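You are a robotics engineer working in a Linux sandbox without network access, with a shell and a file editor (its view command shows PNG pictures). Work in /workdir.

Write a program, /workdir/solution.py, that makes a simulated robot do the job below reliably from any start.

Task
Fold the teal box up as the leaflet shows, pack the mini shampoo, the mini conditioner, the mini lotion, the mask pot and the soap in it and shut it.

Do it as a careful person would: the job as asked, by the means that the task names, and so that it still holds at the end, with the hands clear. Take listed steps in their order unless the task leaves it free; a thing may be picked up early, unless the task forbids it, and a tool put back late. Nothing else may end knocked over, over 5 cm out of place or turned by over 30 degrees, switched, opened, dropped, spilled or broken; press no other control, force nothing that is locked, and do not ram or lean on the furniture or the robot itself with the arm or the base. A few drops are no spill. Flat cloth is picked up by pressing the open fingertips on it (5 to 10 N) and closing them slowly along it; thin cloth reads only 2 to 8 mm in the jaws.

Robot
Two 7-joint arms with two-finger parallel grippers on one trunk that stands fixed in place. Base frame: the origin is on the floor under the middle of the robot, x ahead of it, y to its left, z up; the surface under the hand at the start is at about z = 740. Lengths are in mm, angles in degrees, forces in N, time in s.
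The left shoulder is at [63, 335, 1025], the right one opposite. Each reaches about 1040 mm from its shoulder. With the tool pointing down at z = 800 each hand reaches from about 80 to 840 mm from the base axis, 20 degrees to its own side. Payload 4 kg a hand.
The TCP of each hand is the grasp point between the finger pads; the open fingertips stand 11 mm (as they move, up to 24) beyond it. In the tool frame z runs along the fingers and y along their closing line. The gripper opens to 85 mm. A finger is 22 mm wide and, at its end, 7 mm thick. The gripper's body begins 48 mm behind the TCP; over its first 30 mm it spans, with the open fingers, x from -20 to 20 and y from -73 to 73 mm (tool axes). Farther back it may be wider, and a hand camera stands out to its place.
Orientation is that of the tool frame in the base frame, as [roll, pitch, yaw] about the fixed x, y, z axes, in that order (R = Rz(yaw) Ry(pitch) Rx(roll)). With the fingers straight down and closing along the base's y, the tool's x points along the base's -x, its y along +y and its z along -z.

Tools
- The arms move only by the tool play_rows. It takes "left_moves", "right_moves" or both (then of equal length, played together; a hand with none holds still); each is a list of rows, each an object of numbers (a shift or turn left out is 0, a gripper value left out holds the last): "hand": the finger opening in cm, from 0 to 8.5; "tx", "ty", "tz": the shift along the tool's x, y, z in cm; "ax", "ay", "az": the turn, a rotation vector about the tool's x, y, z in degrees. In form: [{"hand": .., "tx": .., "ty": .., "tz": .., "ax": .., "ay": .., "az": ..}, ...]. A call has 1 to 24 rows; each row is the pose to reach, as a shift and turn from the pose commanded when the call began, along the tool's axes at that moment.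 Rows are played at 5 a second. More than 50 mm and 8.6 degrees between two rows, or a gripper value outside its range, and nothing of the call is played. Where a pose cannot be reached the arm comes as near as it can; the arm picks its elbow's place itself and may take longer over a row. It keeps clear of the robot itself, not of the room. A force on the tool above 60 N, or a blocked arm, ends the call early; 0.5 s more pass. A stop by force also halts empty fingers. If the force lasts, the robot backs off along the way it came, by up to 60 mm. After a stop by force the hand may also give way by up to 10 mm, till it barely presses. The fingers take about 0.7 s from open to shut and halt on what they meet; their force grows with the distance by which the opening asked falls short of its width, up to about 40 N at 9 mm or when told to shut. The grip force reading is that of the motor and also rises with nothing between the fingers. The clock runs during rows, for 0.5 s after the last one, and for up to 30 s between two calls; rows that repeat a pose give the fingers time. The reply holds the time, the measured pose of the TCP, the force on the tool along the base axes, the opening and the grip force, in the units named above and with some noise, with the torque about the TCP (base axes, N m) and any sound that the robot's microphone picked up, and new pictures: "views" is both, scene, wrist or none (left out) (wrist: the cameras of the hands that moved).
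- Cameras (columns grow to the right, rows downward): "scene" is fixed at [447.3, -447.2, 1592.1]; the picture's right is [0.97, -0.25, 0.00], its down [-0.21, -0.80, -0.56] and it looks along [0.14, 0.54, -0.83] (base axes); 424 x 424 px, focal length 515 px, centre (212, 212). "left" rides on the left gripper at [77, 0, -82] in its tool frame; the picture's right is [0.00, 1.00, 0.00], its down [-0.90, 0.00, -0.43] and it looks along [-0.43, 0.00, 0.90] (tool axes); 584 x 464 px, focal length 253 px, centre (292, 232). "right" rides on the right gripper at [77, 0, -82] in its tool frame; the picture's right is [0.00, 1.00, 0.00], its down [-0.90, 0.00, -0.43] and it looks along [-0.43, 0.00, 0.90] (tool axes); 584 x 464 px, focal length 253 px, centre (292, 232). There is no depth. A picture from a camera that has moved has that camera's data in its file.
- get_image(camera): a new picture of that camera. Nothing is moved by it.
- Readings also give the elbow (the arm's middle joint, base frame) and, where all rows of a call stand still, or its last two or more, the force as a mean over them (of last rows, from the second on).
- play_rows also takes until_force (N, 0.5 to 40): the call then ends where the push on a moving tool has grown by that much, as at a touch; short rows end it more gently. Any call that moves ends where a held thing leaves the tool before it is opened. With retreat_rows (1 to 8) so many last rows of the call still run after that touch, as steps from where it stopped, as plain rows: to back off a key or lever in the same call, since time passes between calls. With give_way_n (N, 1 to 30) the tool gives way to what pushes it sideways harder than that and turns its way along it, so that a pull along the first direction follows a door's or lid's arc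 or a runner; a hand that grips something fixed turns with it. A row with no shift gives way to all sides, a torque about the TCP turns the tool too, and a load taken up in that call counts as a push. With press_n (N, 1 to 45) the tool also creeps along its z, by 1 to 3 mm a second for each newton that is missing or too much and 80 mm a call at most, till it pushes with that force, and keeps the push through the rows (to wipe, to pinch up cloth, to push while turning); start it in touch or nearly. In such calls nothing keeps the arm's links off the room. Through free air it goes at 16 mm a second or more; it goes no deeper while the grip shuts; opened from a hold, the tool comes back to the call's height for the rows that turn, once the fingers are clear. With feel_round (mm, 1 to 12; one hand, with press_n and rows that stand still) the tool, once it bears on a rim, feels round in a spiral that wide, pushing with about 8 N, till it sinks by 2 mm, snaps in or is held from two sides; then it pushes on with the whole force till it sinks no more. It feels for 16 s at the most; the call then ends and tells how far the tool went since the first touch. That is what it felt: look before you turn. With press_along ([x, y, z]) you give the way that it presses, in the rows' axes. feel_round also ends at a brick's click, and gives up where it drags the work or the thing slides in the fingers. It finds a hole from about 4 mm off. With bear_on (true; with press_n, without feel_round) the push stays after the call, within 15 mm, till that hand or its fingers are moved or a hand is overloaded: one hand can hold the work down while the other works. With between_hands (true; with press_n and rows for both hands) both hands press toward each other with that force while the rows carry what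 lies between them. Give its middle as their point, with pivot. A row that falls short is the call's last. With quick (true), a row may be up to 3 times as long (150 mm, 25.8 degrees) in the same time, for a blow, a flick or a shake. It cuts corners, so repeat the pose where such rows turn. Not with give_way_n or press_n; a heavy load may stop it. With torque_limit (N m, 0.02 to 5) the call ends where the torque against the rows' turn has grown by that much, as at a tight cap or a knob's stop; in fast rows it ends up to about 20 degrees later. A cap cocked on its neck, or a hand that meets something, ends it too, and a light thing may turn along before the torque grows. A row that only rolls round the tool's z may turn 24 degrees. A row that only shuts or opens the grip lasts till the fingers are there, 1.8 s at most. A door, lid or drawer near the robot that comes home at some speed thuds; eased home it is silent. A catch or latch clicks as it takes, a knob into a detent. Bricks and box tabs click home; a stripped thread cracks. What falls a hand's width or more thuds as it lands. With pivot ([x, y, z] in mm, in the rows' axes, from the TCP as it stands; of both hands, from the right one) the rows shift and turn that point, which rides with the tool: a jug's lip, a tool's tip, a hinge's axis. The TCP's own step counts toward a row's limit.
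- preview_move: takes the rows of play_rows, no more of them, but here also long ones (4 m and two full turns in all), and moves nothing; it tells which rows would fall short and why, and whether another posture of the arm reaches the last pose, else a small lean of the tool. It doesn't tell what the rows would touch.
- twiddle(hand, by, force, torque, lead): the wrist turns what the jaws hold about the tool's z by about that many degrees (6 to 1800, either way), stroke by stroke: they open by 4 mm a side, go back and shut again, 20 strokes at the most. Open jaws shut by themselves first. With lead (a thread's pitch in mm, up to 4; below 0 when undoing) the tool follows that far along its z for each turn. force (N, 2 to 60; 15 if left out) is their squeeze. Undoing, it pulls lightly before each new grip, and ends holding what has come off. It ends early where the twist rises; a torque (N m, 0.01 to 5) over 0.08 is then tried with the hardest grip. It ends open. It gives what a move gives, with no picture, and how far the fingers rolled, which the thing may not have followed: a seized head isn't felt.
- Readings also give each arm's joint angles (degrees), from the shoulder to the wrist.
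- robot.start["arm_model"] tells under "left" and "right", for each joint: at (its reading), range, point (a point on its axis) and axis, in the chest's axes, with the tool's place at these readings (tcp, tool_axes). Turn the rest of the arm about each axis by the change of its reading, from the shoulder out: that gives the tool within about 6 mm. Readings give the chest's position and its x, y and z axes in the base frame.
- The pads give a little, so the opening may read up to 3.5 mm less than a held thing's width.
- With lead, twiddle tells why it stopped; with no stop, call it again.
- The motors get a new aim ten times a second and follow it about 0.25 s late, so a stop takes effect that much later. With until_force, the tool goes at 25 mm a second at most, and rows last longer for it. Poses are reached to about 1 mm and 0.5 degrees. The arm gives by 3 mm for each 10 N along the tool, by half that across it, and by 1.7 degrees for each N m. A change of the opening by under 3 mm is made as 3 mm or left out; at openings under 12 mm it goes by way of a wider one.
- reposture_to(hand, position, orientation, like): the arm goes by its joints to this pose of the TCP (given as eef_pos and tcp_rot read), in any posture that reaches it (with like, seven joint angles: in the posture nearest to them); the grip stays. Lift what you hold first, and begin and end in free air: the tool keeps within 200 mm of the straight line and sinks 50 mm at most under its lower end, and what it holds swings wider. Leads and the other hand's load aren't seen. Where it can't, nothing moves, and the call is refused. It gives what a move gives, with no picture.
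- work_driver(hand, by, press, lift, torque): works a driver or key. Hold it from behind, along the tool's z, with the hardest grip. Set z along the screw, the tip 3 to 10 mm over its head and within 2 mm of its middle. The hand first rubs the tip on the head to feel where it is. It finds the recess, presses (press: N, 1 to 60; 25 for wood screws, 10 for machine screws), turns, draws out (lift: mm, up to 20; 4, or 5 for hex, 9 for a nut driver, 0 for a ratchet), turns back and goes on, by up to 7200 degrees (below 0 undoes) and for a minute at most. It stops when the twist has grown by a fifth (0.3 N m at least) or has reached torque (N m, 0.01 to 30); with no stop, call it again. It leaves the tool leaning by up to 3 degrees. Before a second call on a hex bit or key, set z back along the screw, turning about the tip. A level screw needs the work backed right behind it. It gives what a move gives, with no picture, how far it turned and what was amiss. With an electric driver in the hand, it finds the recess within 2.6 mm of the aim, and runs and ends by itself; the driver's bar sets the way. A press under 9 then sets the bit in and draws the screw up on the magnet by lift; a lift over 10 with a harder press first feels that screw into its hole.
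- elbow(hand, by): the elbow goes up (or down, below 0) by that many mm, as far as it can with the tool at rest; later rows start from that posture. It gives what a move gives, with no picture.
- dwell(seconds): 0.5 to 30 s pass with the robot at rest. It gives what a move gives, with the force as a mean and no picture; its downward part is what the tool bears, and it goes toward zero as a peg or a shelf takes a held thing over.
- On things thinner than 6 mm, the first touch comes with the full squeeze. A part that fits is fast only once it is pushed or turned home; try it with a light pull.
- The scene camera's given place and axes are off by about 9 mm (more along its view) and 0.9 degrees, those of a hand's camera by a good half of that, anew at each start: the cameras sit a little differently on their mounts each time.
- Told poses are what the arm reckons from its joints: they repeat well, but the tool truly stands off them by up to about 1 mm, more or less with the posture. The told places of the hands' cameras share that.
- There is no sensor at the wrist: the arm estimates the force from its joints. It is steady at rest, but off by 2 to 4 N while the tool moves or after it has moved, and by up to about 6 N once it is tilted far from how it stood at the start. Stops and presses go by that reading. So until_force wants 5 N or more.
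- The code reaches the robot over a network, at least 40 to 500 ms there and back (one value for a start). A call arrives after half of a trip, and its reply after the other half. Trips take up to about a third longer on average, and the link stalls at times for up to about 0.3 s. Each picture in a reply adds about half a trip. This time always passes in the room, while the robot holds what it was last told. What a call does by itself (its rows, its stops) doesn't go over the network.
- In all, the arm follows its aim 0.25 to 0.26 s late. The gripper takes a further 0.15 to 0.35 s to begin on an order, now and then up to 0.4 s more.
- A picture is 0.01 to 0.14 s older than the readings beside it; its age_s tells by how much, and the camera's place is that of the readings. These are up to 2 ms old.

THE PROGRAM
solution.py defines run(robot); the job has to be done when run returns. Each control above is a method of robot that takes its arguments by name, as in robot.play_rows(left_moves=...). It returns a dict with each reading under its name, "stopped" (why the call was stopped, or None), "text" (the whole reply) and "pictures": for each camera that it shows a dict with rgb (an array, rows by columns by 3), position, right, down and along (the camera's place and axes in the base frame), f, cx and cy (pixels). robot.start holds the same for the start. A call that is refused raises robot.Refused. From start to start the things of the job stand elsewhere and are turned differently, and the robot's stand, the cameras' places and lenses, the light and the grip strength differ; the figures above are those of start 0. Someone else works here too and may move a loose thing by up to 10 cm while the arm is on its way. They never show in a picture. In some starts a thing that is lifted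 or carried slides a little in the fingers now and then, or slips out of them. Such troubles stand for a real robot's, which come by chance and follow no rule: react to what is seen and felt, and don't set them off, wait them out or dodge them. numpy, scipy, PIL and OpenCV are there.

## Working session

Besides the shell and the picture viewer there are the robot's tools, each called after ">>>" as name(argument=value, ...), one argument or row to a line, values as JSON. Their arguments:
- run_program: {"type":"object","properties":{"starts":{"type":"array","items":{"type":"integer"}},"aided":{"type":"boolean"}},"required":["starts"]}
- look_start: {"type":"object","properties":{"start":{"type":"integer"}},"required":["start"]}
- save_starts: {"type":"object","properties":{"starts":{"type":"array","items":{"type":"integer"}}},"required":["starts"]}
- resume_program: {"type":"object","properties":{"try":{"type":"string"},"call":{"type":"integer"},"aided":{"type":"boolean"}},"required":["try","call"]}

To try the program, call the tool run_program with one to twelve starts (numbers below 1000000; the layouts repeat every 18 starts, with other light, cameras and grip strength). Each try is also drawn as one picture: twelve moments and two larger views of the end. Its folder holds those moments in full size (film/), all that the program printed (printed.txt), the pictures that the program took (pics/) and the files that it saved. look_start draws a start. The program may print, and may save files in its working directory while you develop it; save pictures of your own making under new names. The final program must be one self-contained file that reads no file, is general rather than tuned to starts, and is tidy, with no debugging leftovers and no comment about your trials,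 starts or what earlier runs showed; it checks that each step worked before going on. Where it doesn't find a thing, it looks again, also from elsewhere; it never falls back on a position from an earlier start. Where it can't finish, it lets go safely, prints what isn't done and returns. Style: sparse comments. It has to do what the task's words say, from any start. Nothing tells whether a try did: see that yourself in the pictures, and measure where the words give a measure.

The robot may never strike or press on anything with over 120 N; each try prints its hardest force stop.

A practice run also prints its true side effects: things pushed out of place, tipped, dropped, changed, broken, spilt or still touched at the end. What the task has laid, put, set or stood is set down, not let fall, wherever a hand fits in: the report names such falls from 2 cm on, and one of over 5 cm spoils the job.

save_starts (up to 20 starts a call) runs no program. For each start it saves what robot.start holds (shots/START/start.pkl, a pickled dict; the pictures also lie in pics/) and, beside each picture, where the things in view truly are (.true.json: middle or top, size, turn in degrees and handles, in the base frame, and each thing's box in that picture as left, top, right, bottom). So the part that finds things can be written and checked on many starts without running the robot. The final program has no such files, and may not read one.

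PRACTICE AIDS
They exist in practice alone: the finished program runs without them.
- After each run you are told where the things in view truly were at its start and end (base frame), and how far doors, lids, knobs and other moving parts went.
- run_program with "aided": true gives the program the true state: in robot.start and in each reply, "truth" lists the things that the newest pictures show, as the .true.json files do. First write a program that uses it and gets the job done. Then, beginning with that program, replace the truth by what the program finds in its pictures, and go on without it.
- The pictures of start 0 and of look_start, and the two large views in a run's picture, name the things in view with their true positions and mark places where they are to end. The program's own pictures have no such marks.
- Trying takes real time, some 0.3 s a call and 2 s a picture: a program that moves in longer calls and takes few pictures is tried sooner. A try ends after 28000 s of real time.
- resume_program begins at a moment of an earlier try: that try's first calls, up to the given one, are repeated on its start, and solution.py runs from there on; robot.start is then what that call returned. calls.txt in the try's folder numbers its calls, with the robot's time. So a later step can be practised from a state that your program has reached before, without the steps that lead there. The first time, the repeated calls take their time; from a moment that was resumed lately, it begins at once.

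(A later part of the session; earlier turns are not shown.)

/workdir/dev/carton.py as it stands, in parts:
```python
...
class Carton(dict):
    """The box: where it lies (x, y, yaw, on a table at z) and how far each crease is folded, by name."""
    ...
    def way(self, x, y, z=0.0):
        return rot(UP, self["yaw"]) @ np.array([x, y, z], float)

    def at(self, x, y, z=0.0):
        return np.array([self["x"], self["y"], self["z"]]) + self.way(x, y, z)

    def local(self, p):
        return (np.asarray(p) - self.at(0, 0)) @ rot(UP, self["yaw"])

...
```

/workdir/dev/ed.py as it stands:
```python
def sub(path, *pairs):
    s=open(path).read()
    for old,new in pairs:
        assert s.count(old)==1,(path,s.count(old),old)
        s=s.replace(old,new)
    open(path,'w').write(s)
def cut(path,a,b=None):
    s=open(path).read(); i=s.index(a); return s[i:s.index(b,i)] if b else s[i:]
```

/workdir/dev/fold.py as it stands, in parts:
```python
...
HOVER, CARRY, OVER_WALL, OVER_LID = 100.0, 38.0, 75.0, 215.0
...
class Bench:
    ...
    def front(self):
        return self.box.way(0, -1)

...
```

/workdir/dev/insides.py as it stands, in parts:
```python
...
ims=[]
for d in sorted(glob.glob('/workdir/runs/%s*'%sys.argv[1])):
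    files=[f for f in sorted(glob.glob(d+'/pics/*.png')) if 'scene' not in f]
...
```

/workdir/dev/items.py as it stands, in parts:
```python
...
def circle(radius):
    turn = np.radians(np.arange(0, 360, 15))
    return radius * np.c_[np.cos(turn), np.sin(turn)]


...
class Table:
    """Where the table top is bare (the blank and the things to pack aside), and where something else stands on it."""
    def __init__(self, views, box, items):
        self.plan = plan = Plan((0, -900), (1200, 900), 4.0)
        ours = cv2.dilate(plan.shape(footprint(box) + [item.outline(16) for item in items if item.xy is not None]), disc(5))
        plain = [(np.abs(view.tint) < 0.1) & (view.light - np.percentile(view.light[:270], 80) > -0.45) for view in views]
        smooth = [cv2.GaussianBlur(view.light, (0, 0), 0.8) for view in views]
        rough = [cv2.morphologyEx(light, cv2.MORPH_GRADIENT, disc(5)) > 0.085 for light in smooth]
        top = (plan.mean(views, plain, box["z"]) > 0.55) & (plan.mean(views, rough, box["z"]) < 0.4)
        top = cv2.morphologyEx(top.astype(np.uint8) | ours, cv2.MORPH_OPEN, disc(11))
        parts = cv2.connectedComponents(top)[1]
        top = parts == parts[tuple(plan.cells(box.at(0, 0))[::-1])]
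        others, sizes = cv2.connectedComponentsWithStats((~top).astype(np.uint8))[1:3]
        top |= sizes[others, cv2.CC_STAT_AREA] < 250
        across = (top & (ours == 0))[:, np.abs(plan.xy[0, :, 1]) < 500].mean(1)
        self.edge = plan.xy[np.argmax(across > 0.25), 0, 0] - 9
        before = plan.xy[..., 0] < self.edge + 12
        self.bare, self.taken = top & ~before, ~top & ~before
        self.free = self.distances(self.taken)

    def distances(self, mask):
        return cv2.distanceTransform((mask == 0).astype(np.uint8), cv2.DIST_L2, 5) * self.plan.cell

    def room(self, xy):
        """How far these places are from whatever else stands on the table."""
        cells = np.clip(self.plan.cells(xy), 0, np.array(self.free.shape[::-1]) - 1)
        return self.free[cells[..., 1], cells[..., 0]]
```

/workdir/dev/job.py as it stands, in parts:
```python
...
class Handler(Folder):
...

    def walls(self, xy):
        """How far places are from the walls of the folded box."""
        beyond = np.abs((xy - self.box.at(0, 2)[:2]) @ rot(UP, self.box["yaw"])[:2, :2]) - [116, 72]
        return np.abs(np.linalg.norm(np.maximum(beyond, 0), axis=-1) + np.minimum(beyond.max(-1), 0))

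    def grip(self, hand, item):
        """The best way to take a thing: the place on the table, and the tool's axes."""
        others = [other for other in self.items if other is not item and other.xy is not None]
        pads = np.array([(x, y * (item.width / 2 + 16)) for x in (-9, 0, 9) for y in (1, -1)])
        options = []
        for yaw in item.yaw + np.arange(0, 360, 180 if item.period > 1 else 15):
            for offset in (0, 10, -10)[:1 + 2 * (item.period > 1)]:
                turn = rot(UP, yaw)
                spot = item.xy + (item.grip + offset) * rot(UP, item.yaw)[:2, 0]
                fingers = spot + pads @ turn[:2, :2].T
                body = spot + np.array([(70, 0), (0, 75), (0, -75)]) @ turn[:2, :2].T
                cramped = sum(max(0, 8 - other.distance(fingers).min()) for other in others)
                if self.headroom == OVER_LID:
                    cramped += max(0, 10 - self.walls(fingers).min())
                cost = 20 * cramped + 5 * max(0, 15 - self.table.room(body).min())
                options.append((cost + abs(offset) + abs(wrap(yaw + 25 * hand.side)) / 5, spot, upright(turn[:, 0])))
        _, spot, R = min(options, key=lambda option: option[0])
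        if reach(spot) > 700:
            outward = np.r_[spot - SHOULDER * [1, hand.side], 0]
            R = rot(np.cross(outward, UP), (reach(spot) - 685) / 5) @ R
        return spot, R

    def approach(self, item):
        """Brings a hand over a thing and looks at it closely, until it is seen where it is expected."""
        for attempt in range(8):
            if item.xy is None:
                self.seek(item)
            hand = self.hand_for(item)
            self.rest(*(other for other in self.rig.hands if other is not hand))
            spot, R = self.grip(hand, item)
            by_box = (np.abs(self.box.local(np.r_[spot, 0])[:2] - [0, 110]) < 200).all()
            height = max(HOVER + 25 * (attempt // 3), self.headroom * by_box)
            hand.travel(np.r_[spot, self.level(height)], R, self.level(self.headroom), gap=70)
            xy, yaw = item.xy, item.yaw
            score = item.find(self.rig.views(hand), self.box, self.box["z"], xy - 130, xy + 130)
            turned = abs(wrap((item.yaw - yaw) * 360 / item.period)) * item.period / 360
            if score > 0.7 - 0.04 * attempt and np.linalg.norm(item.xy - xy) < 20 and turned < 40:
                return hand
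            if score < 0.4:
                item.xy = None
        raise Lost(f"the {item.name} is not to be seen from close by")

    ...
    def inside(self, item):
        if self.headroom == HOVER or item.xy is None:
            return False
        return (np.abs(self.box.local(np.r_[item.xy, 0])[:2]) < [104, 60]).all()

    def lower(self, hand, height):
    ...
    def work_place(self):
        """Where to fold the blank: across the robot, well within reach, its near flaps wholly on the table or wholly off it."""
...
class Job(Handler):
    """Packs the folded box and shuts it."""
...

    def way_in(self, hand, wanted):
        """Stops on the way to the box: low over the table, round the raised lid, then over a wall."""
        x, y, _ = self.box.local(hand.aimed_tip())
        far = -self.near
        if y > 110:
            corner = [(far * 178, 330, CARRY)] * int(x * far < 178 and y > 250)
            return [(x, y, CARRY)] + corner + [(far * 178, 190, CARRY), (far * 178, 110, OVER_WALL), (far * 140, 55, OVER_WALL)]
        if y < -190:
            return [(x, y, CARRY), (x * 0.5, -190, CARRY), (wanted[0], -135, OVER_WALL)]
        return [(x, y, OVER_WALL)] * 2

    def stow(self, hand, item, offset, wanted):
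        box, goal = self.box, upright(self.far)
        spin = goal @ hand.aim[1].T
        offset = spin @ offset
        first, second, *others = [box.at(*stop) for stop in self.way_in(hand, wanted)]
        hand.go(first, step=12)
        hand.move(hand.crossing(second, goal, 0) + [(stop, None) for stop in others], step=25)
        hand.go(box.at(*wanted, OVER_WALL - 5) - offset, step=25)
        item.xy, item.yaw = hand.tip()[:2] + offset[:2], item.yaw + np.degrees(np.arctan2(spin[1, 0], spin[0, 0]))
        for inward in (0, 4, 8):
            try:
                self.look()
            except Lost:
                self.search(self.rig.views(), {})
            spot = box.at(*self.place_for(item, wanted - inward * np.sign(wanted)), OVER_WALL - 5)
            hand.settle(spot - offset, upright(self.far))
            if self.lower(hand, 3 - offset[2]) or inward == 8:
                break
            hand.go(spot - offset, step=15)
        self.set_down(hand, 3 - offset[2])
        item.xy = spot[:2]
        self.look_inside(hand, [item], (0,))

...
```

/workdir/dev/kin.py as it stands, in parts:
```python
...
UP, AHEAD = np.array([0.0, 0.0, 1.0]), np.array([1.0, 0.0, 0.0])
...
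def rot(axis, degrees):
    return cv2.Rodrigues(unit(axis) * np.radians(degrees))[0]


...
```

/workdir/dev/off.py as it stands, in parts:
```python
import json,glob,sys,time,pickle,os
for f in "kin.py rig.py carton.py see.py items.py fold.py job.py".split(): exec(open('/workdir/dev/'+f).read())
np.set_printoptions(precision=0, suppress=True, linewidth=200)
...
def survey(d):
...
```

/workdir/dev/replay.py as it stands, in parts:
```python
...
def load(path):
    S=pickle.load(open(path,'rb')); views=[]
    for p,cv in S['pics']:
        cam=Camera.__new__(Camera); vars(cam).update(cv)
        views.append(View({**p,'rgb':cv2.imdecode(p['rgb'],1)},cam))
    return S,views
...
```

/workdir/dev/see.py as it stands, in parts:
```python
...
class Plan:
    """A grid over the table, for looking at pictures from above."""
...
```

View /workdir/pics/v.png

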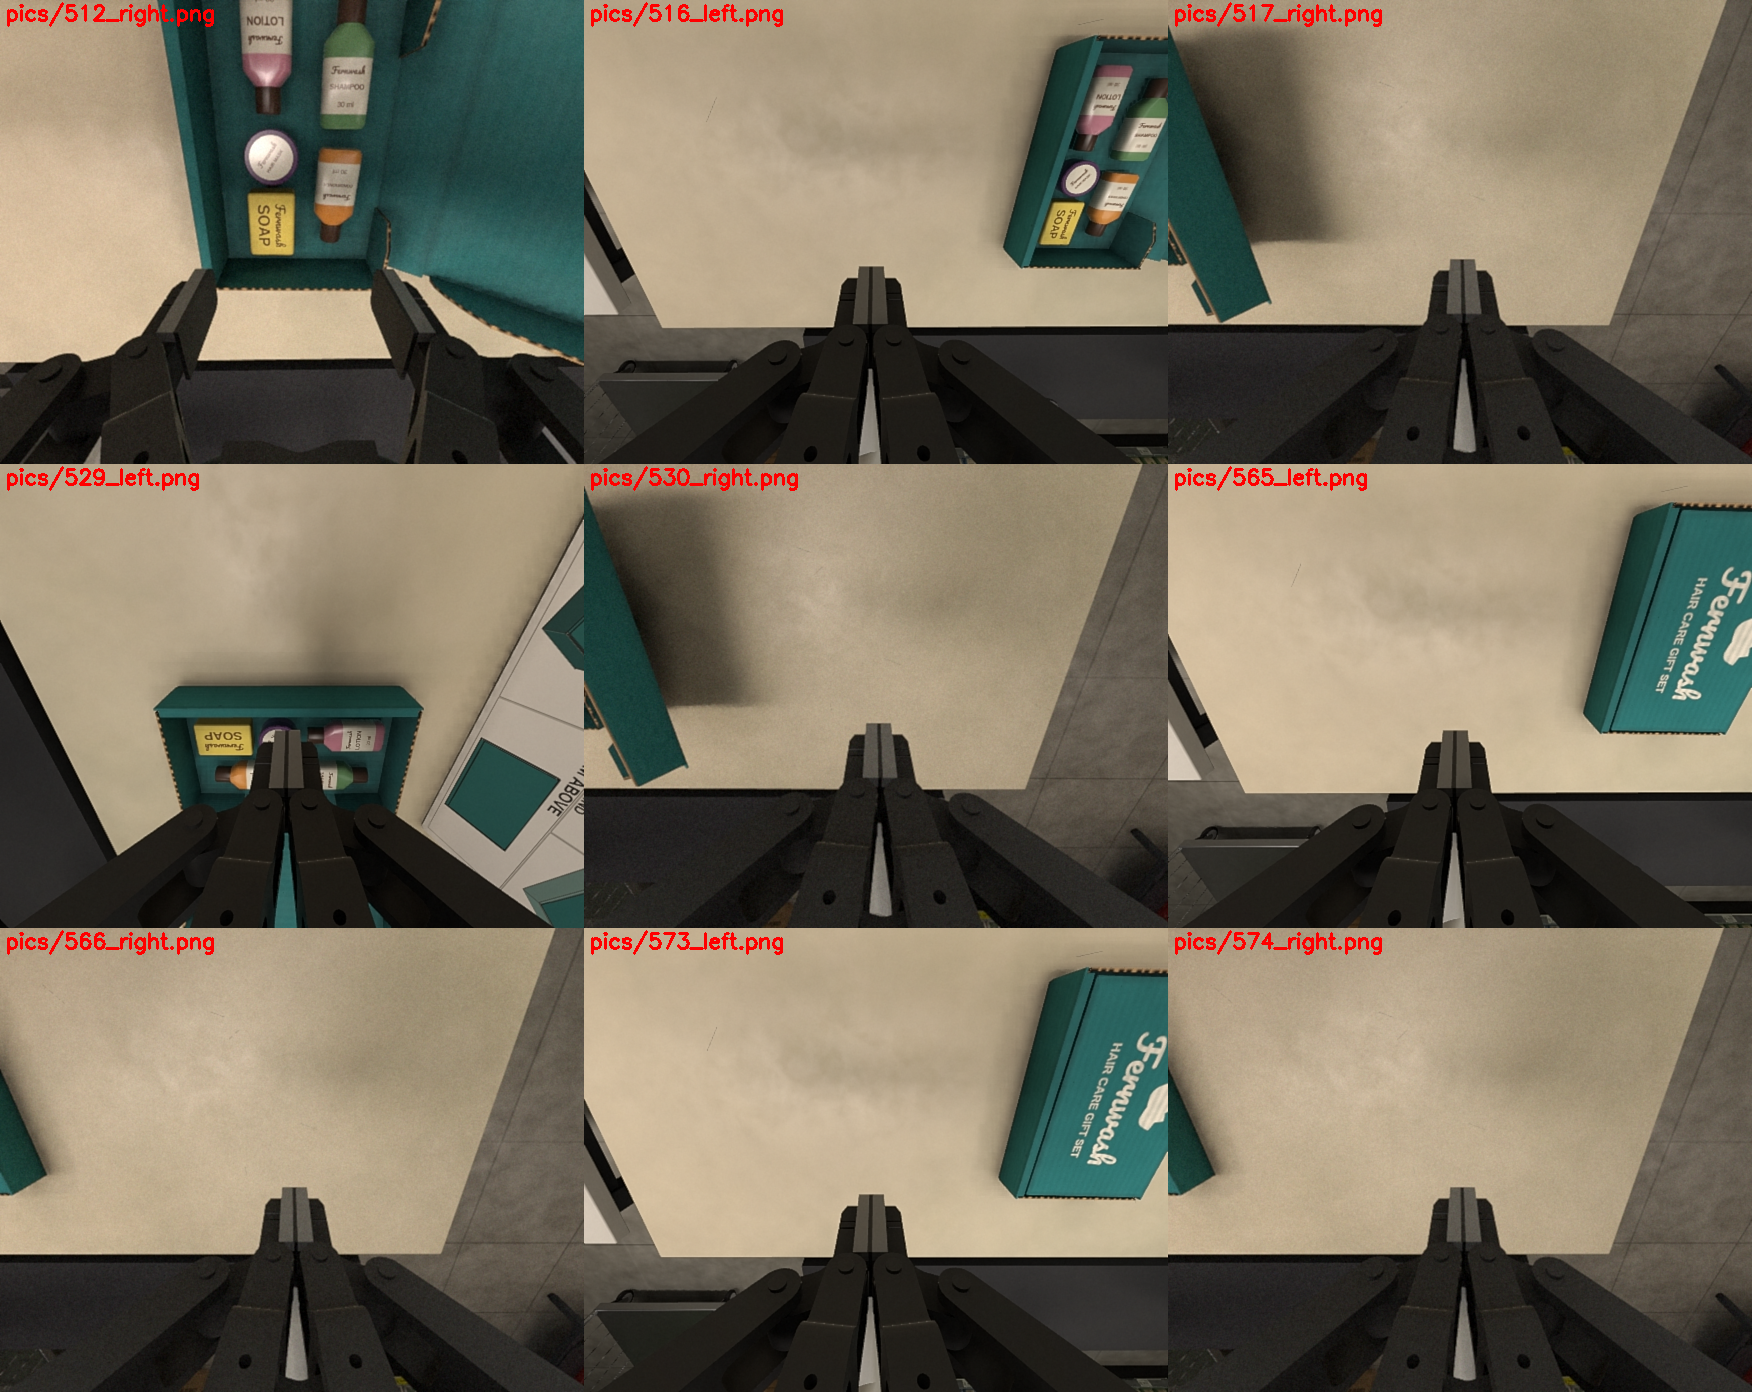

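```bash
cd /workdir/runs; grep -o "leaflet([^)]*)" -H 06[0-3]*/log.txt 05*/log.txt 2>/dev/null | awk -F: '{a[$1]=a[$1]" "$2} END{for(k in a) print k,a[k]}' | sort | cut -c1-200 | tail -40; cd 064_start100; python3 - <<'EOF'
import cv2,numpy as np,glob
fs=sorted(glob.glob('film/*.png')); a=[cv2.imread(f) for f in (fs[0],fs[10],fs[11])]
print(a[0].shape)
cv2.imwrite('/workdir/pics/v.png',cv2.resize(np.hstack(a),None,fx=1.4,fy=1.4))
EOF
```

```text
058_start10/log.txt  leaflet(738,81,873,0)
061_start10/log.txt  leaflet(739,80,873,0) leaflet(742,79,873,0)
(400, 640, 3)
```

View /workdir/pics/v.png

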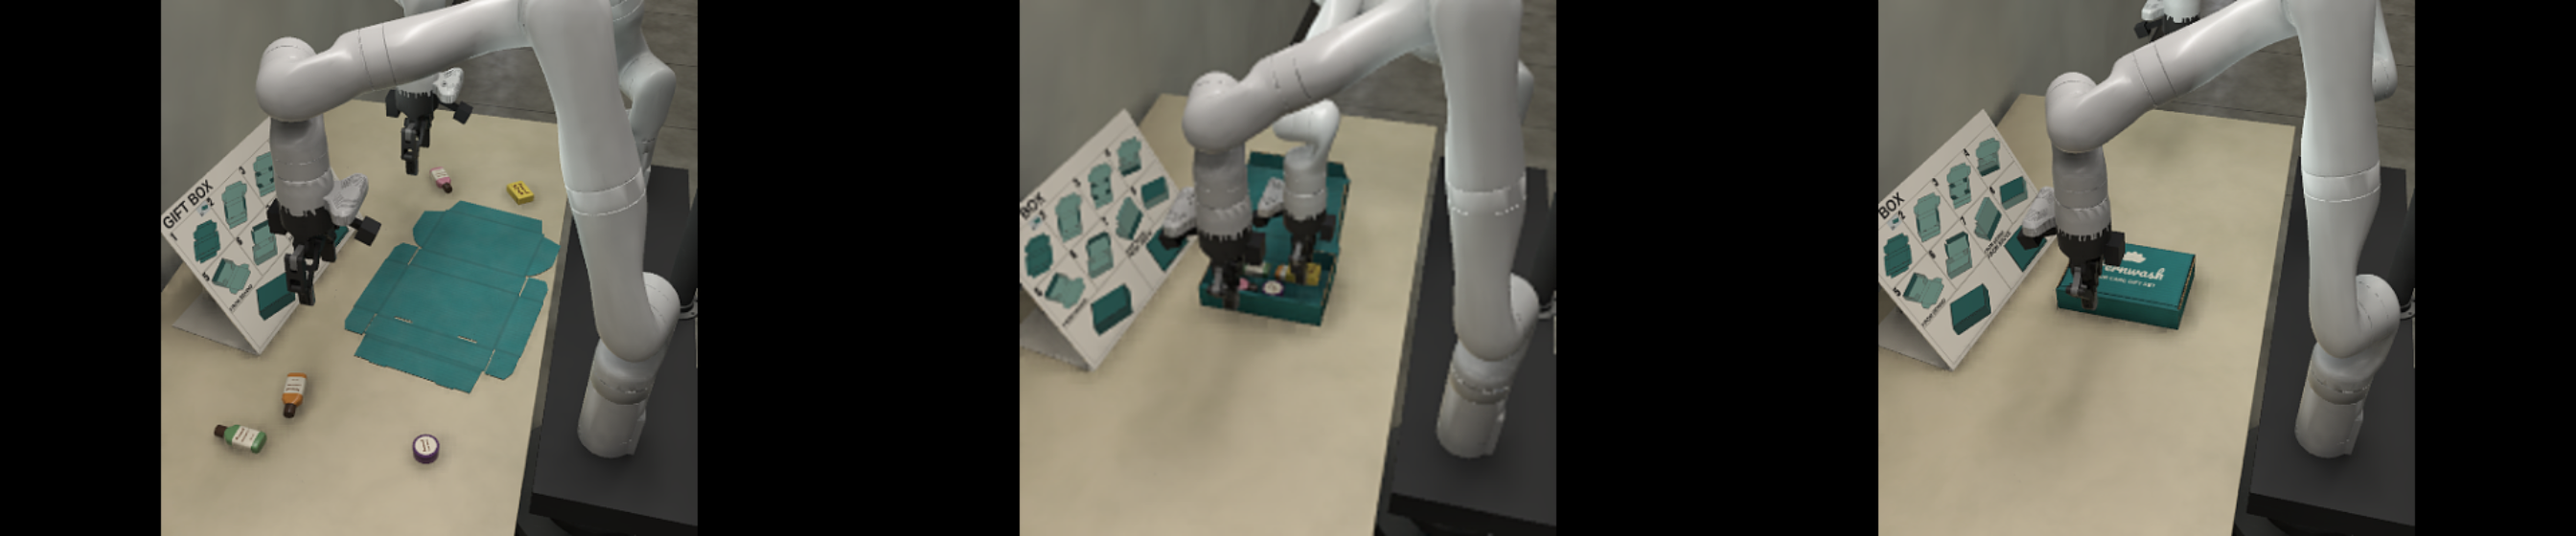

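```bash
cd /workdir/runs/064_start100; python3 - <<'EOF'
import cv2,numpy as np,glob
fs=sorted(glob.glob('film/*.png')); a=[]
for f in fs:
    im=cv2.resize(cv2.imread(f)[60:320,120:400],None,fx=1.5,fy=1.5); cv2.putText(im,f[5:-4],(5,20),0,0.7,(0,0,255),2)
    cv2.circle(im,(int((192-120)*1.5),int((264-60)*1.5)),4,(0,0,255),1); a.append(im)
cv2.imwrite('/workdir/pics/v.png',np.vstack([np.hstack(a[k:k+4]) for k in range(0,12,4)]))
EOF
grep -n "leaflet(" ../061_start10/log.txt ../058_start10/log.txt | cut -c1-220
```

```text
../061_start10/log.txt:112:209 t429 attempt>experiment:1750 L(-187,-0,12) r(10,3,9)F(9,-1,45) ls=0 leaflet(739,80,873,0) stops so far: 3, the hardest at 60 N
../061_start10/log.txt:113:210 t431 attempt>experiment:1751 L(-179,-1,0)F(-4,1,2) r(10,3,9)F(9,-1,44) leaflet(742,79,873,0) stops so far: 3, the hardest at 60 N
../058_start10/log.txt:136:144 t262 prise>send:261 L(-175,1,1)F(-2,-1,4) r(12,3,9)F(5,-0,46) leaflet(738,81,873,0) stops so far: 3, the hardest at 60 N
```

View /workdir/pics/v.png

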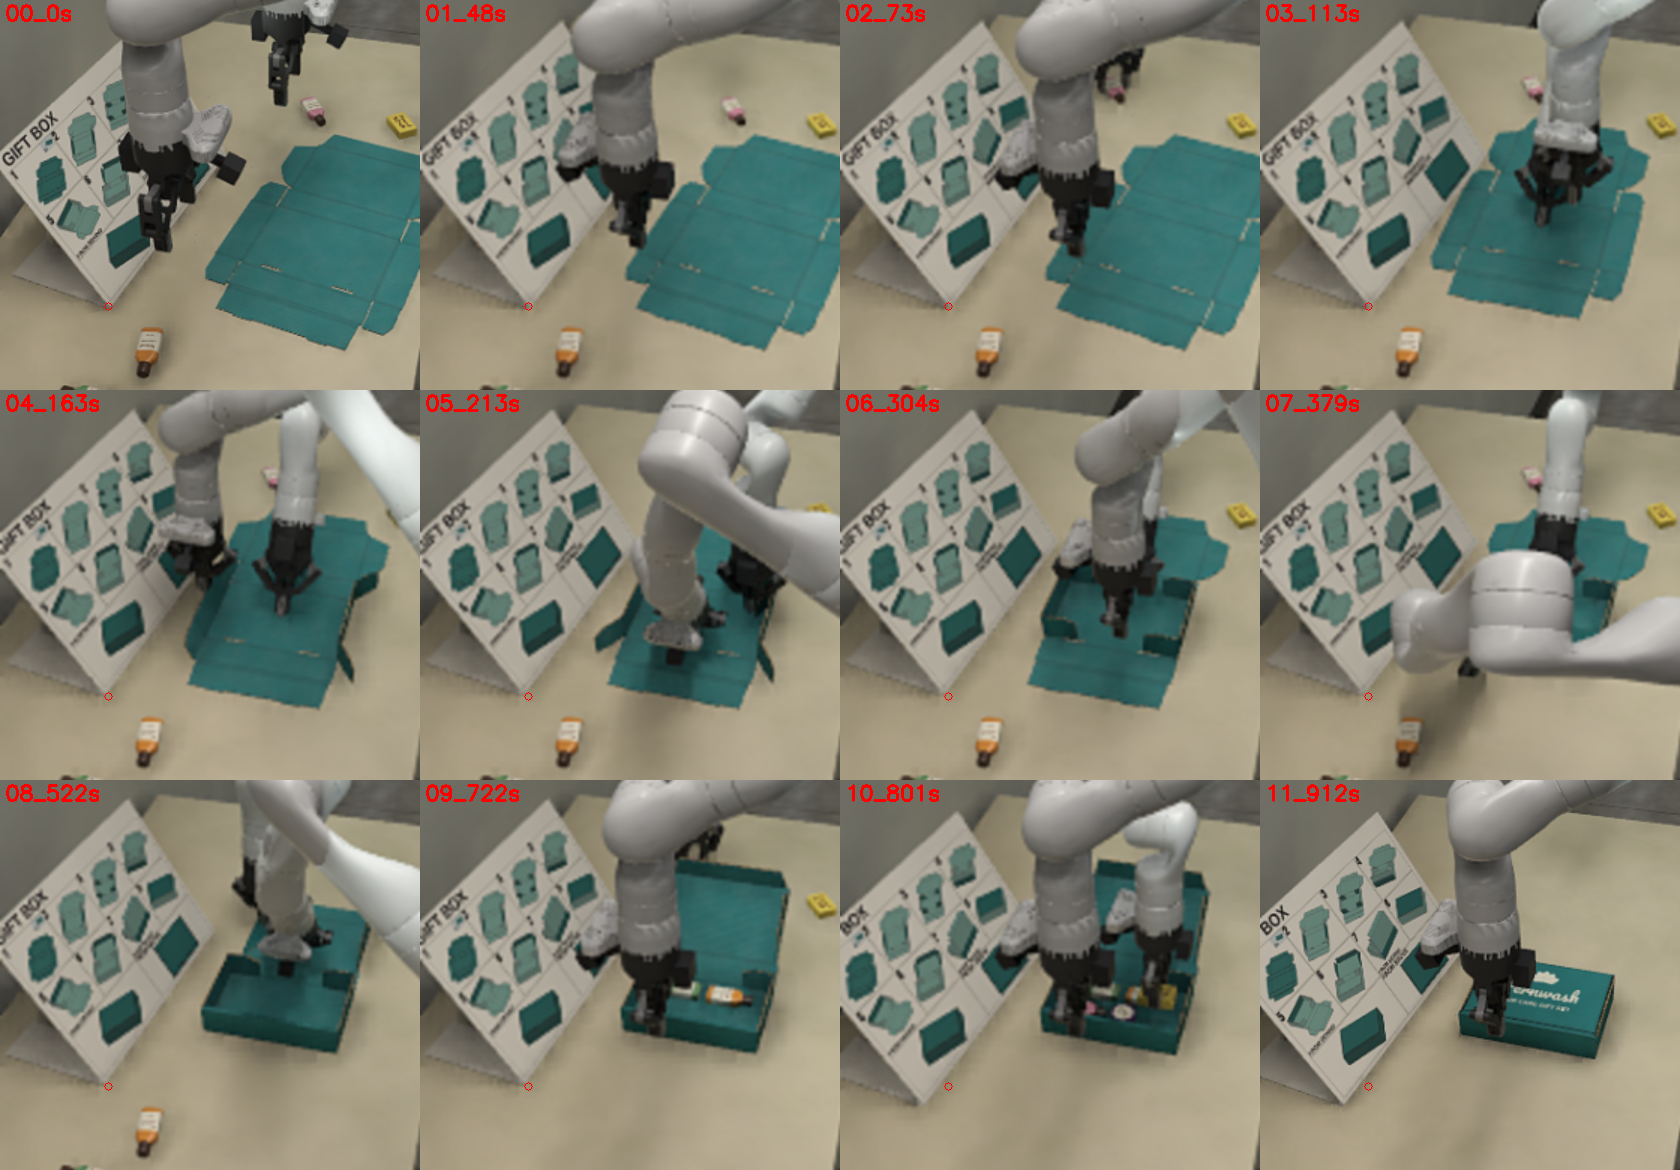

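```bash
cd /workdir/dev; ls ../shots | tr '\n' ' '; ls ../shots/10/pics; python3 - <<'EOF'
import json,glob,pickle,numpy as np
for f in glob.glob('/workdir/shots/10/pics/*.true.json')[:3]:
    for t in json.load(open(f)):
        if t['name']=='leaflet': print(t)
rows={}
for d in sorted(glob.glob('/workdir/runs/0[56]*')):
    try: S=pickle.load(open(d+'/state_sides.pkl','rb'))
    except Exception as e: continue
    n=int(d.split('start')[1].split('_')[0])%18
    L=S['T'].get('leaflet')
    if L: rows[n]=(d[-14:],round(S['table']['edge']),[round(S['box'][k]) for k in('x','y','yaw')],L['centre'],L['yaw'],L.get('size'))
for n in sorted(rows): print(n,*rows[n])
EOF
```

```text
0 1 10 11 12 13 14 15 16 17 2 3 4 5 6 7 8 9 000_left.json
000_left.png
000_left.true.json
000_right.json
000_right.png
000_right.true.json
000_scene.json
000_scene.png
000_scene.true.jsonTraceback (most recent call last):
  File "<stdin>", line 4, in <module>
TypeError: string indices must be integers, not 'str'
```

```bash
cd /workdir/dev; python3 - <<'EOF'
import json,glob,pickle,numpy as np
j=json.load(open('/workdir/shots/10/pics/000_scene.true.json')); print(j.keys() if isinstance(j,dict) else 0)
rows={}
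for d in sorted(glob.glob('/workdir/runs/0[56]*')):
    try: S=pickle.load(open(d+'/state_sides.pkl','rb'))
    except Exception as e: continue
    n=int(d.split('start')[1].split('_')[0])%18
    L=S['T'].get('leaflet')
    if L: rows[n]=(d[-14:],round(S['table']['edge']),[round(S['box'][k]) for k in('x','y','yaw')],L['centre'],L['yaw'],L.get('size'))
print(L)
for n in sorted(rows): print(n,*rows[n])
EOF
```

```text
dict_keys(['time_s', 'things'])
None
4 uns/063_start4 179 [429, 69, 181] [774.0, -63.0, 873.0] -92.0 [420.0, 193.0, 265.0]
6 uns/063_start6 327 [459, 60, 180] [860.0, 1.0, 873.0] -90.0 [420.0, 193.0, 265.0]
10 ns/063_start28 179 [409, 66, 179] [735.0, 82.0, 873.0] -99.0 [420.0, 193.0, 265.0]
11 ns/057_start11 327 [456, -67, 0] [906.0, -63.0, 873.0] -90.0 [420.0, 193.0, 265.0]
12 ns/063_start12 231 [455, 63, 179] [810.0, 33.0, 873.0] -94.0 [420.0, 193.0, 265.0]
```

```bash
cd /workdir/dev; tail -8 off.py; python3 - <<'EOF'
import json,glob,pickle,numpy as np
for n in range(18):
    L=None
    for f in glob.glob('/workdir/shots/%d/pics/*.true.json'%n):
        for t in json.load(open(f))['things']:
            if t['name']=='leaflet': L=t
    print(n,L and {k:v for k,v in L.items() if k not in('name','box')})
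EOF
python3 off.py ../runs/064_start100 ../runs/063_start28 ../runs/064_start101 ../runs/064_start102
```

```text
    mos=[]
    for d in sys.argv[1:]:
        views,box,its,sc=survey(d); tb=Table(views,box,its); plan=tb.plan
        print(d,[round(box[k]) for k in ('x','y','yaw')],np.array(sc)*100,tb.edge)
        im=np.clip(plan.mean(views,[v.rgb for v in views],740)*190,0,255).astype(np.uint8); im[tb.taken,0]=255; im[~tb.taken&~tb.bare,2]=160
        im=im[::-1,::-1].copy(); cv2.putText(im,'%s %d'%(d.split('start')[-1],tb.edge),(0,280),0,.6,(255,255,0)); mos.append(im)
    while len(mos)%min(4,len(mos)): mos.append(mos[0]*0)
    n=min(4,len(mos)); cv2.imwrite('/workdir/pics/v.png',np.vstack([np.hstack(mos[k:k+n]) for k in range(0,len(mos),n)])[...,::-1])
0 None
1 None
2 None
3 None
4 {'centre': [774.0, -63.0, 873.0], 'size': [420.0, 193.0, 265.0], 'yaw': -92.0, 'tilt': 0, 'foot_top_z': [740.0, 1005.0]}
5 None
6 None
7 None
8 None
9 None
10 None
11 None
12 None
13 None
14 None
15 None
16 None
17 None
../runs/064_start100 [371, 103, 171] [102. 106.  94.  74.  89.] 179.0
../runs/063_start28 [371, 103, 171] [102. 102.  92.  90.  94.] 179.0
../runs/064_start101 [548, 80, 53] [107.  98.  91.  83.  96.] 327.0
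../runs/064_start102 [437, 1, 149] [ 91. 102. 107.  84.  98.] 231.0
```

View /workdir/pics/v.png

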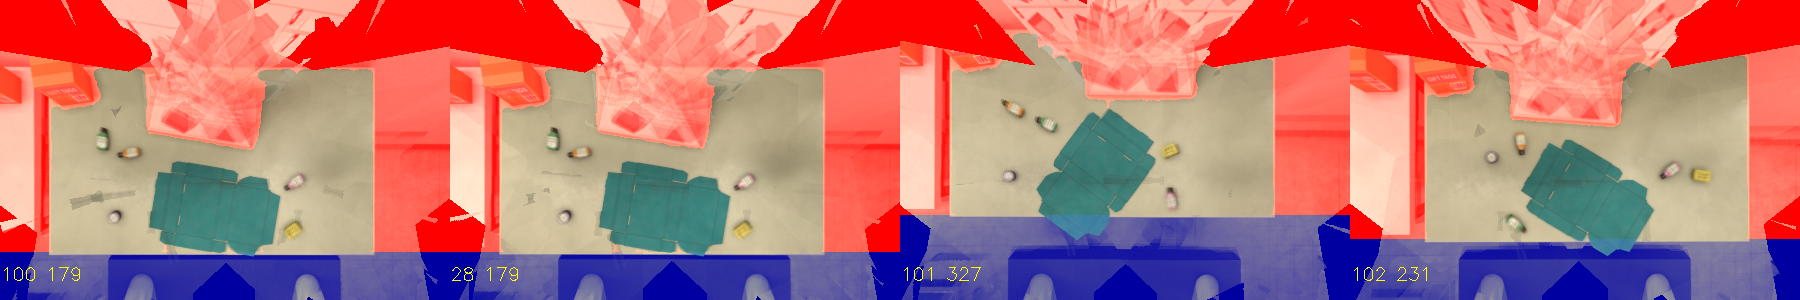

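```bash
cd /workdir/dev; cat > t11.py <<'EOF'
from off import *
steps="sides back_ears front_ears inner_wall front_wall roll lid_flaps back_wall pack shut end".split()
for d in sorted(glob.glob('/workdir/runs/063*')):
    xs=[]
    for s in steps:
        S=pickle.load(open(d+'/state_%s.pkl'%s,'rb')); xs.append('%d,%d'%(S['box']['x'],S['box']['y']))
    S=pickle.load(open(d+'/state_pack.pkl','rb'))
    tb=Table.__new__(Table); vars(tb).update(S['table']); tb.plan=Plan((0,-900),(1200,900),4.0)
    box=Carton(S['box']); far=-1 if box.way(1,0)[0]<0 else 1
    foot=[]
    for y in (0,100,200,300):
        pts=np.array([box.at(far*x,y)[:2] for x in range(120,500,4)]); r=tb.room(pts); foot.append(120+4*np.argmax(r<1) if (r<1).any() else 999)
    print(d[-7:],int(tb.edge),' '.join(xs),'| foot',*foot, '|', [tuple(int(v) for v in box.local(np.r_[i['xy'],0])[:2]*[far,1]) for i in S['items'] if box.local(np.r_[i['xy'],0])[1]>110])
EOF
python3 t11.py; python3 - <<'EOF'
import sys; sys.path.insert(0,'/workdir/dev')
from off import *
for d in sorted(glob.glob('/workdir/runs/064*')):
    views,box,its,sc=survey(d); j=Job.__new__(Job); j.box=box; j.items=its; j.table=Table(views,box,its)
    class R: left='l'; right='r'
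    j.rig=R; j.fore='l' if j.front[1]>0 else 'r'
    g=j.work_place(); far=-1 if g.way(1,0)[0]<0 else 1; foot=[]
    for y in (0,100,200,300):
        pts=np.array([g.at(far*x,y)[:2] for x in range(120,500,4)]); r=j.table.room(pts); foot.append(120+4*np.argmax(r<1) if (r<1).any() else 999)
    print(d[-8:],j.table.edge,g['x'],g['y'],*foot)
EOF
```

```text
start12 231 455,62 455,63 455,63 455,63 455,61 456,65 454,68 453,68 455,67 457,72 457,79 | foot 252 248 248 999 | [(121, 456), (55, 564)]
start13 279 484,65 483,65 485,66 484,64 483,63 484,66 484,68 484,67 485,66 485,70 485,74 | foot 272 276 280 492 | [(185, 354), (-106, 386)]
start15 231 455,65 456,67 456,66 456,67 456,66 457,71 457,72 457,72 458,72 459,77 458,83 | foot 288 292 296 308 | [(260, 498), (25, 516)]
start16 231 454,-59 456,-58 453,-60 456,-58 455,-58 456,-61 456,-65 456,-66 457,-65 459,-70 457,-76 | foot 456 280 268 264 | [(168, 572), (-132, 526), (127, 407)]
start17 379 508,64 507,65 509,64 508,65 508,65 510,67 511,72 510,72 511,71 511,77 512,84 | foot 320 312 296 300 | [(82, 527), (-59, 514)]
start20 227 433,63 433,63 433,65 432,64 433,63 434,66 434,71 435,71 435,71 436,75 436,80 | foot 260 276 300 999 | [(118, 421), (-75, 504)]
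start28 179 408,65 409,65 408,66 409,65 407,66 409,69 408,71 407,72 408,71 409,76 409,83 | foot 220 208 248 999 | [(161, 400), (-44, 504)]
_start3 227 451,64 450,64 451,64 449,65 449,63 450,67 451,68 451,69 452,68 452,71 452,79 | foot 288 272 248 228 | [(163, 431), (-61, 507)]
_start4 179 429,68 428,68 429,69 428,68 427,69 429,72 429,72 428,73 430,71 430,74 429,83 | foot 248 240 232 228 | [(95, 402), (223, 420)]
_start6 327 459,60 458,59 459,60 458,59 458,61 459,62 459,63 459,65 460,62 461,68 461,77 | foot 292 296 292 480 | [(241, 493), (131, 563)]
_start7 279 481,64 480,64 482,66 481,64 481,64 482,68 485,74 485,74 487,72 488,78 488,82 | foot 296 288 320 999 | [(142, 379), (-124, 402)]
_start9 327 461,60 460,61 461,60 461,61 461,60 462,63 462,64 462,65 462,64 462,68 462,73 | foot 348 336 332 316 | [(269, 457), (96, 573)]
start100 179.0 449.0 65.0 180 160 208 476
start101 327.0 456.0 -65.0 348 344 348 999
start102 231.0 451.0 65.0 256 248 240 492
start103 279.0 484.0 65.0 272 284 296 472
start104 379.0 508.0 65.0 320 300 308 312
start105 227.0 452.0 65.0 296 296 304 308
start106 227.0 452.0 -65.0 468 284 272 260
start107 379.0 508.0 65.0 324 312 304 308
start108 331.0 460.0 65.0 328 348 999 999
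start109 227.0 452.0 65.0 252 260 268 280
start110 227.0 447.0 65.0 248 268 288 999
start113 231.0 451.0 65.0 260 264 272 276
```

```bash
cd /workdir/dev; cat > moved.py <<'EOF'
"""moved.py RUN : first film frame in red, last in cyan; what stayed put is grey."""
import sys,glob,cv2,numpy as np
ims=[]
for d in sorted(glob.glob('/workdir/runs/%s*'%sys.argv[1])):
    fs=sorted(glob.glob(d+'/film/*.png')); a,b=[cv2.imread(f,0)[:,120:520] for f in (fs[0],fs[-1])]
    im=np.dstack([b,b,a]); cv2.putText(im,d.split('start')[1],(5,20),0,0.7,(0,255,255),2); ims.append(im)
while len(ims)%4: ims.append(ims[0]*0)
cv2.imwrite('/workdir/pics/v.png',np.vstack([np.hstack(ims[k:k+4]) for k in range(0,len(ims),4)]))
EOF
python3 moved.py 064
```

```text
(no output)
```

View /workdir/pics/v.png

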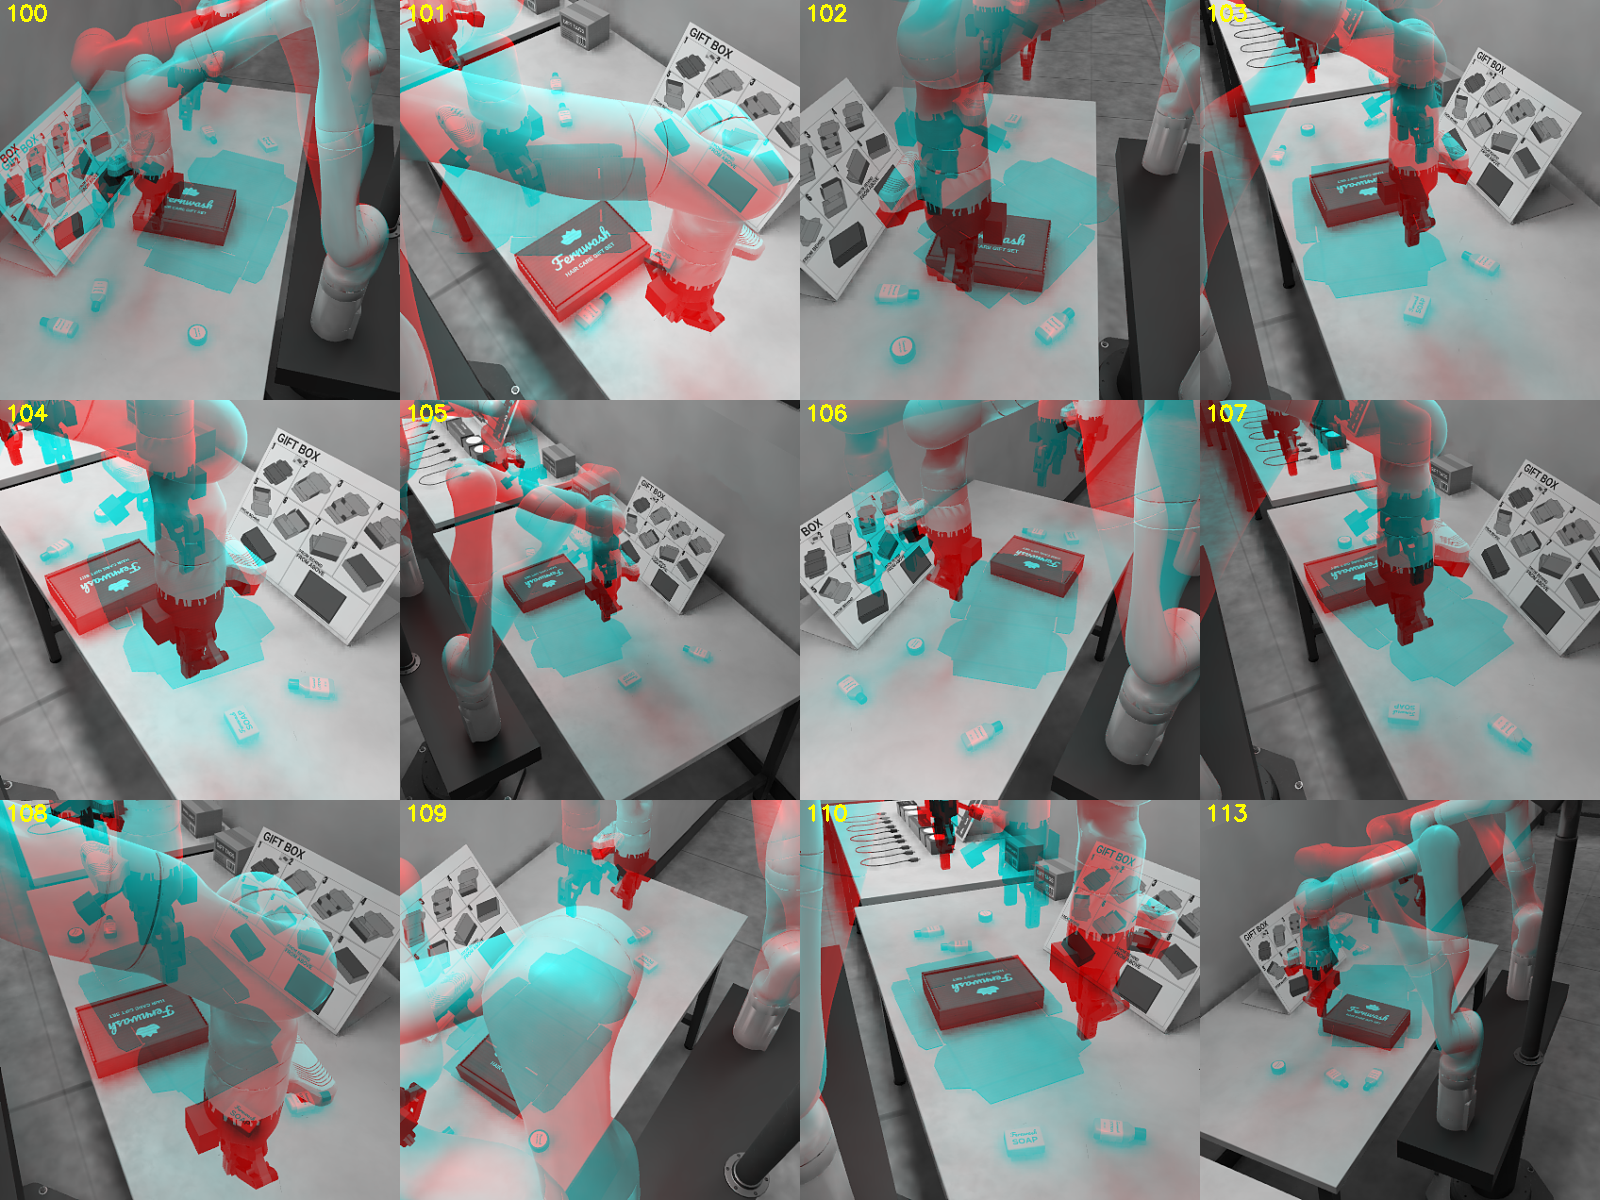

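```bash
cd /workdir/dev; cat > e2.py <<'EOF'
from ed import *
sub("items.py", ("self.free = self.distances(self.taken)", "self.free = self.distances(self.taken) - self.distances(~self.taken)"),
 ('"""How far these places are from whatever else stands on the table."""', '"""How far these places are from whatever else stands on the table; below zero, how deep inside it."""'))
sub("job.py", (cut("job.py", "    def way_in", "    def stow"), '''    def way_in(self, hand, wanted):
        """Stops on the way to the box: low over the table, round the raised lid, then over a wall."""
        x, y, _ = self.box.local(hand.aimed_tip())
        lane = -self.near * 178
        if y > 110:
            behind = [(x, 330)] * int(x * lane < 0 and y < 330) + [(lane, 330)] * int(x * lane < 0 or y > 250)
            low, high = [(x, y), *behind, (lane, 190)], [(lane, 110), (0.8 * lane, 55)]
        elif y < -190:
            low, high = [(x, y), (x * 0.5, -190)], [(wanted[0], -135)]
        else:
            low, high = [], [(x, y)] * 2
        # The leaflet leans back, so where the lane is tight the camera clears it higher up.
        camera = np.array([self.box.at(*stop) for stop in low + high]) + self.far * 90
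        height = np.clip(-2 * self.table.room(np.linspace(camera[:-1], camera[1:], 12)).min() - 40, CARRY, 110)
        return [self.box.at(*stop, height) for stop in low] + [self.box.at(*stop, max(height, OVER_WALL)) for stop in high]

'''), ("first, second, *others = [box.at(*stop) for stop in self.way_in(hand, wanted)]", "first, second, *others = self.way_in(hand, wanted)"),
 ('''                    cramped += max(0, 10 - self.walls(fingers).min())
''', '''                    cramped += max(0, 10 - self.walls(fingers).min()) + 4 * self.within(body, (-125, 100), (125, 245)).sum()
'''),
 ('''            by_box = (np.abs(self.box.local(np.r_[spot, 0])[:2] - [0, 110]) < 200).all()
            height = max(HOVER + 25 * (attempt // 3), self.headroom * by_box)
''', '''            height = max(HOVER + 25 * (attempt // 3), self.headroom * self.within(spot, (-200, -90), (200, 310)))
'''),
 ('''        if self.headroom == HOVER or item.xy is None:
            return False
        return (np.abs(self.box.local(np.r_[item.xy, 0])[:2]) < [104, 60]).all()
''', '''        return self.headroom == OVER_LID and item.xy is not None and self.within(item.xy, (-104, -60), (104, 60))
'''),
 ('''    def walls(self, xy):
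        """How far places are from the walls of the folded box."""
        beyond = np.abs((xy - self.box.at(0, 2)[:2]) @ rot(UP, self.box["yaw"])[:2, :2]) - [116, 72]
''', '''    def from_box(self, xy):
        return (xy - self.box.at(0, 0)[:2]) @ rot(UP, self.box["yaw"])[:2, :2]

    def within(self, xy, low, high):
        return ((self.from_box(xy) > low) & (self.from_box(xy) < high)).all(-1)

    def walls(self, xy):
        """How far places are from the walls of the folded box."""
        beyond = np.abs(self.from_box(xy) - [0, 2]) - [116, 72]
'''))
EOF
python3 e2.py; cat > t12.py <<'EOF'
from off import *
import functools
for d in sorted(glob.glob('/workdir/runs/064*'))+sorted(glob.glob('/workdir/runs/063*')):
    views,box,its,sc=survey(d); j=Job.__new__(Job); j.box=box; j.items=its; j.table=Table(views,box,its)
    class R: left='l'; right='r'
    j.rig=R; j.fore='l' if j.front[1]>0 else 'r'
    g=j.work_place(); far=-1 if g.way(1,0)[0]<0 else 1; foot=[]
    for y in (0,100,200,300):
        pts=np.array([g.at(far*x,y)[:2] for x in range(120,500,4)]); r=j.table.room(pts); foot.append(120+4*np.argmax(r<1) if (r<1).any() else 999)
    j.box=g
    class H:
        def aimed_tip(s): return s.p
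    h=H(); hs=[]
    for it in its:
        h.p=np.r_[it.xy,747]; hs.append(int(j.way_in(h,(0,0))[0][2]-740))
    print(d[-8:],j.table.edge,g['x'],g['y'],*foot,hs,flush=True)
EOF
python3 t12.py
```

```text
start100 179.0 409.0 65.0 220 200 248 999 [38, 38, 105, 38, 105]
start101 327.0 456.0 -65.0 348 344 348 999 [38, 38, 75, 38, 75]
start102 231.0 451.0 65.0 256 248 240 492 [75, 75, 38, 38, 38]
start103 279.0 484.0 65.0 272 284 296 472 [38, 38, 38, 38, 38]
start104 379.0 508.0 65.0 320 300 308 312 [38, 38, 38, 38, 38]
start105 227.0 452.0 65.0 296 296 304 308 [38, 75, 38, 75, 38]
start106 227.0 452.0 -65.0 468 284 272 260 [38, 38, 38, 38, 38]
start107 379.0 508.0 65.0 324 312 304 308 [38, 38, 38, 38, 38]
start108 331.0 460.0 65.0 328 348 999 999 [38, 38, 38, 38, 38]
start109 227.0 452.0 65.0 252 260 268 280 [38, 38, 38, 75, 38]
start110 227.0 447.0 65.0 248 268 288 999 [38, 38, 38, 38, 38]
start113 231.0 451.0 65.0 260 264 272 276 [38, 38, 38, 38, 38]
_start12 231.0 451.0 65.0 256 248 244 999 [75, 75, 38, 38, 38]
_start13 279.0 484.0 65.0 268 280 288 496 [38, 38, 38, 38, 38]
_start15 231.0 451.0 65.0 292 296 304 312 [38, 75, 38, 75, 38]
_start16 231.0 451.0 -65.0 460 284 272 264 [38, 38, 38, 38, 38]
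_start17 379.0 508.0 65.0 320 316 308 308 [38, 38, 38, 38, 38]
_start20 227.0 432.0 65.0 264 280 304 999 [38, 38, 38, 38, 38]
_start28 179.0 409.0 65.0 220 208 260 999 [38, 38, 96, 38, 96]
3_start3 227.0 452.0 65.0 284 268 248 232 [38, 38, 43, 38, 40]
3_start4 179.0 434.0 65.0 244 236 236 228 [38, 38, 44, 38, 44]
3_start6 327.0 456.0 65.0 296 300 296 484 [38, 75, 38, 75, 38]
3_start7 279.0 484.0 65.0 304 292 320 999 [38, 38, 38, 38, 38]
3_start9 327.0 456.0 65.0 352 344 352 336 [38, 38, 38, 75, 38]
```

```bash
cd /workdir/dev; sed -i 's/\.min() - 40, CARRY, 110)/.min() - 60, CARRY, 90)/' job.py; cd ../runs; grep -B4 -A1 "Slipped" 0*/log.txt | cut -c1-190 | head -70; for d in 064*; do echo $d $(grep -c . $d/calls.txt) $(grep -c dwell $d/calls.txt); done | tr '\n' ';'
```

```text
063_start12/log.txt-482 t849 pack>pick:1314 R(-52,569,4)g40 
063_start12/log.txt-483 t850 pack>stow:1506 R(-53,570,40)g40 soap(495,-499,786,0)
063_start12/log.txt-484 t854 pack>stow:1507 R(-178,292,38)g12 STOP:stopped in row 14 (right hand): the held thing left the tool; the comm soap(624,-260,750,0)
063_start12/log.txt-485 t855 pack>stow:1507 
063_start12/log.txt:   !! Slipped a thing slipped out of the fingers
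063_start12/log.txt-486 t857 pack>after_slip:1361 R(-177,292,131)g12 
--
063_start28/log.txt-57 t104 clear_way>put_aside:1351 R(164,338,35)g40 LIMIT3 q(-21,32,-47,143,60,26,-132) soap(286,-273,780,0)
063_start28/log.txt-58 t106 clear_way>put_aside:1352 R(98,507,21)F(5,0,36)g20 q(-56,40,-48,131,59,34,-93) soap(355,-436,750,0)
063_start28/log.txt-59 t107 set_down>touch:240 R(98,508,20)g12 q(-56,40,-48,130,58,35,-92) STOP:stopped in row 1 (right hand): the held thing left the tool; the comma 
063_start28/log.txt-60 t108 set_down>touch:240 soap(357,-433,750,0)
063_start28/log.txt:   !! Slipped a thing slipped out of the fingers
063_start28/log.txt-61 t110 clear_way>after_slip:1361 R(99,507,130)g12 
064_start100 522 15;064_start101 599 18;064_start102 562 15;064_start103 540 15;064_start104 570 15;064_start105 596 15;064_start106 547 16;064_start107 569 15;064_start108 559 15;064_start109 562 15;064_start110 564 16;064_start113 578 15;
```

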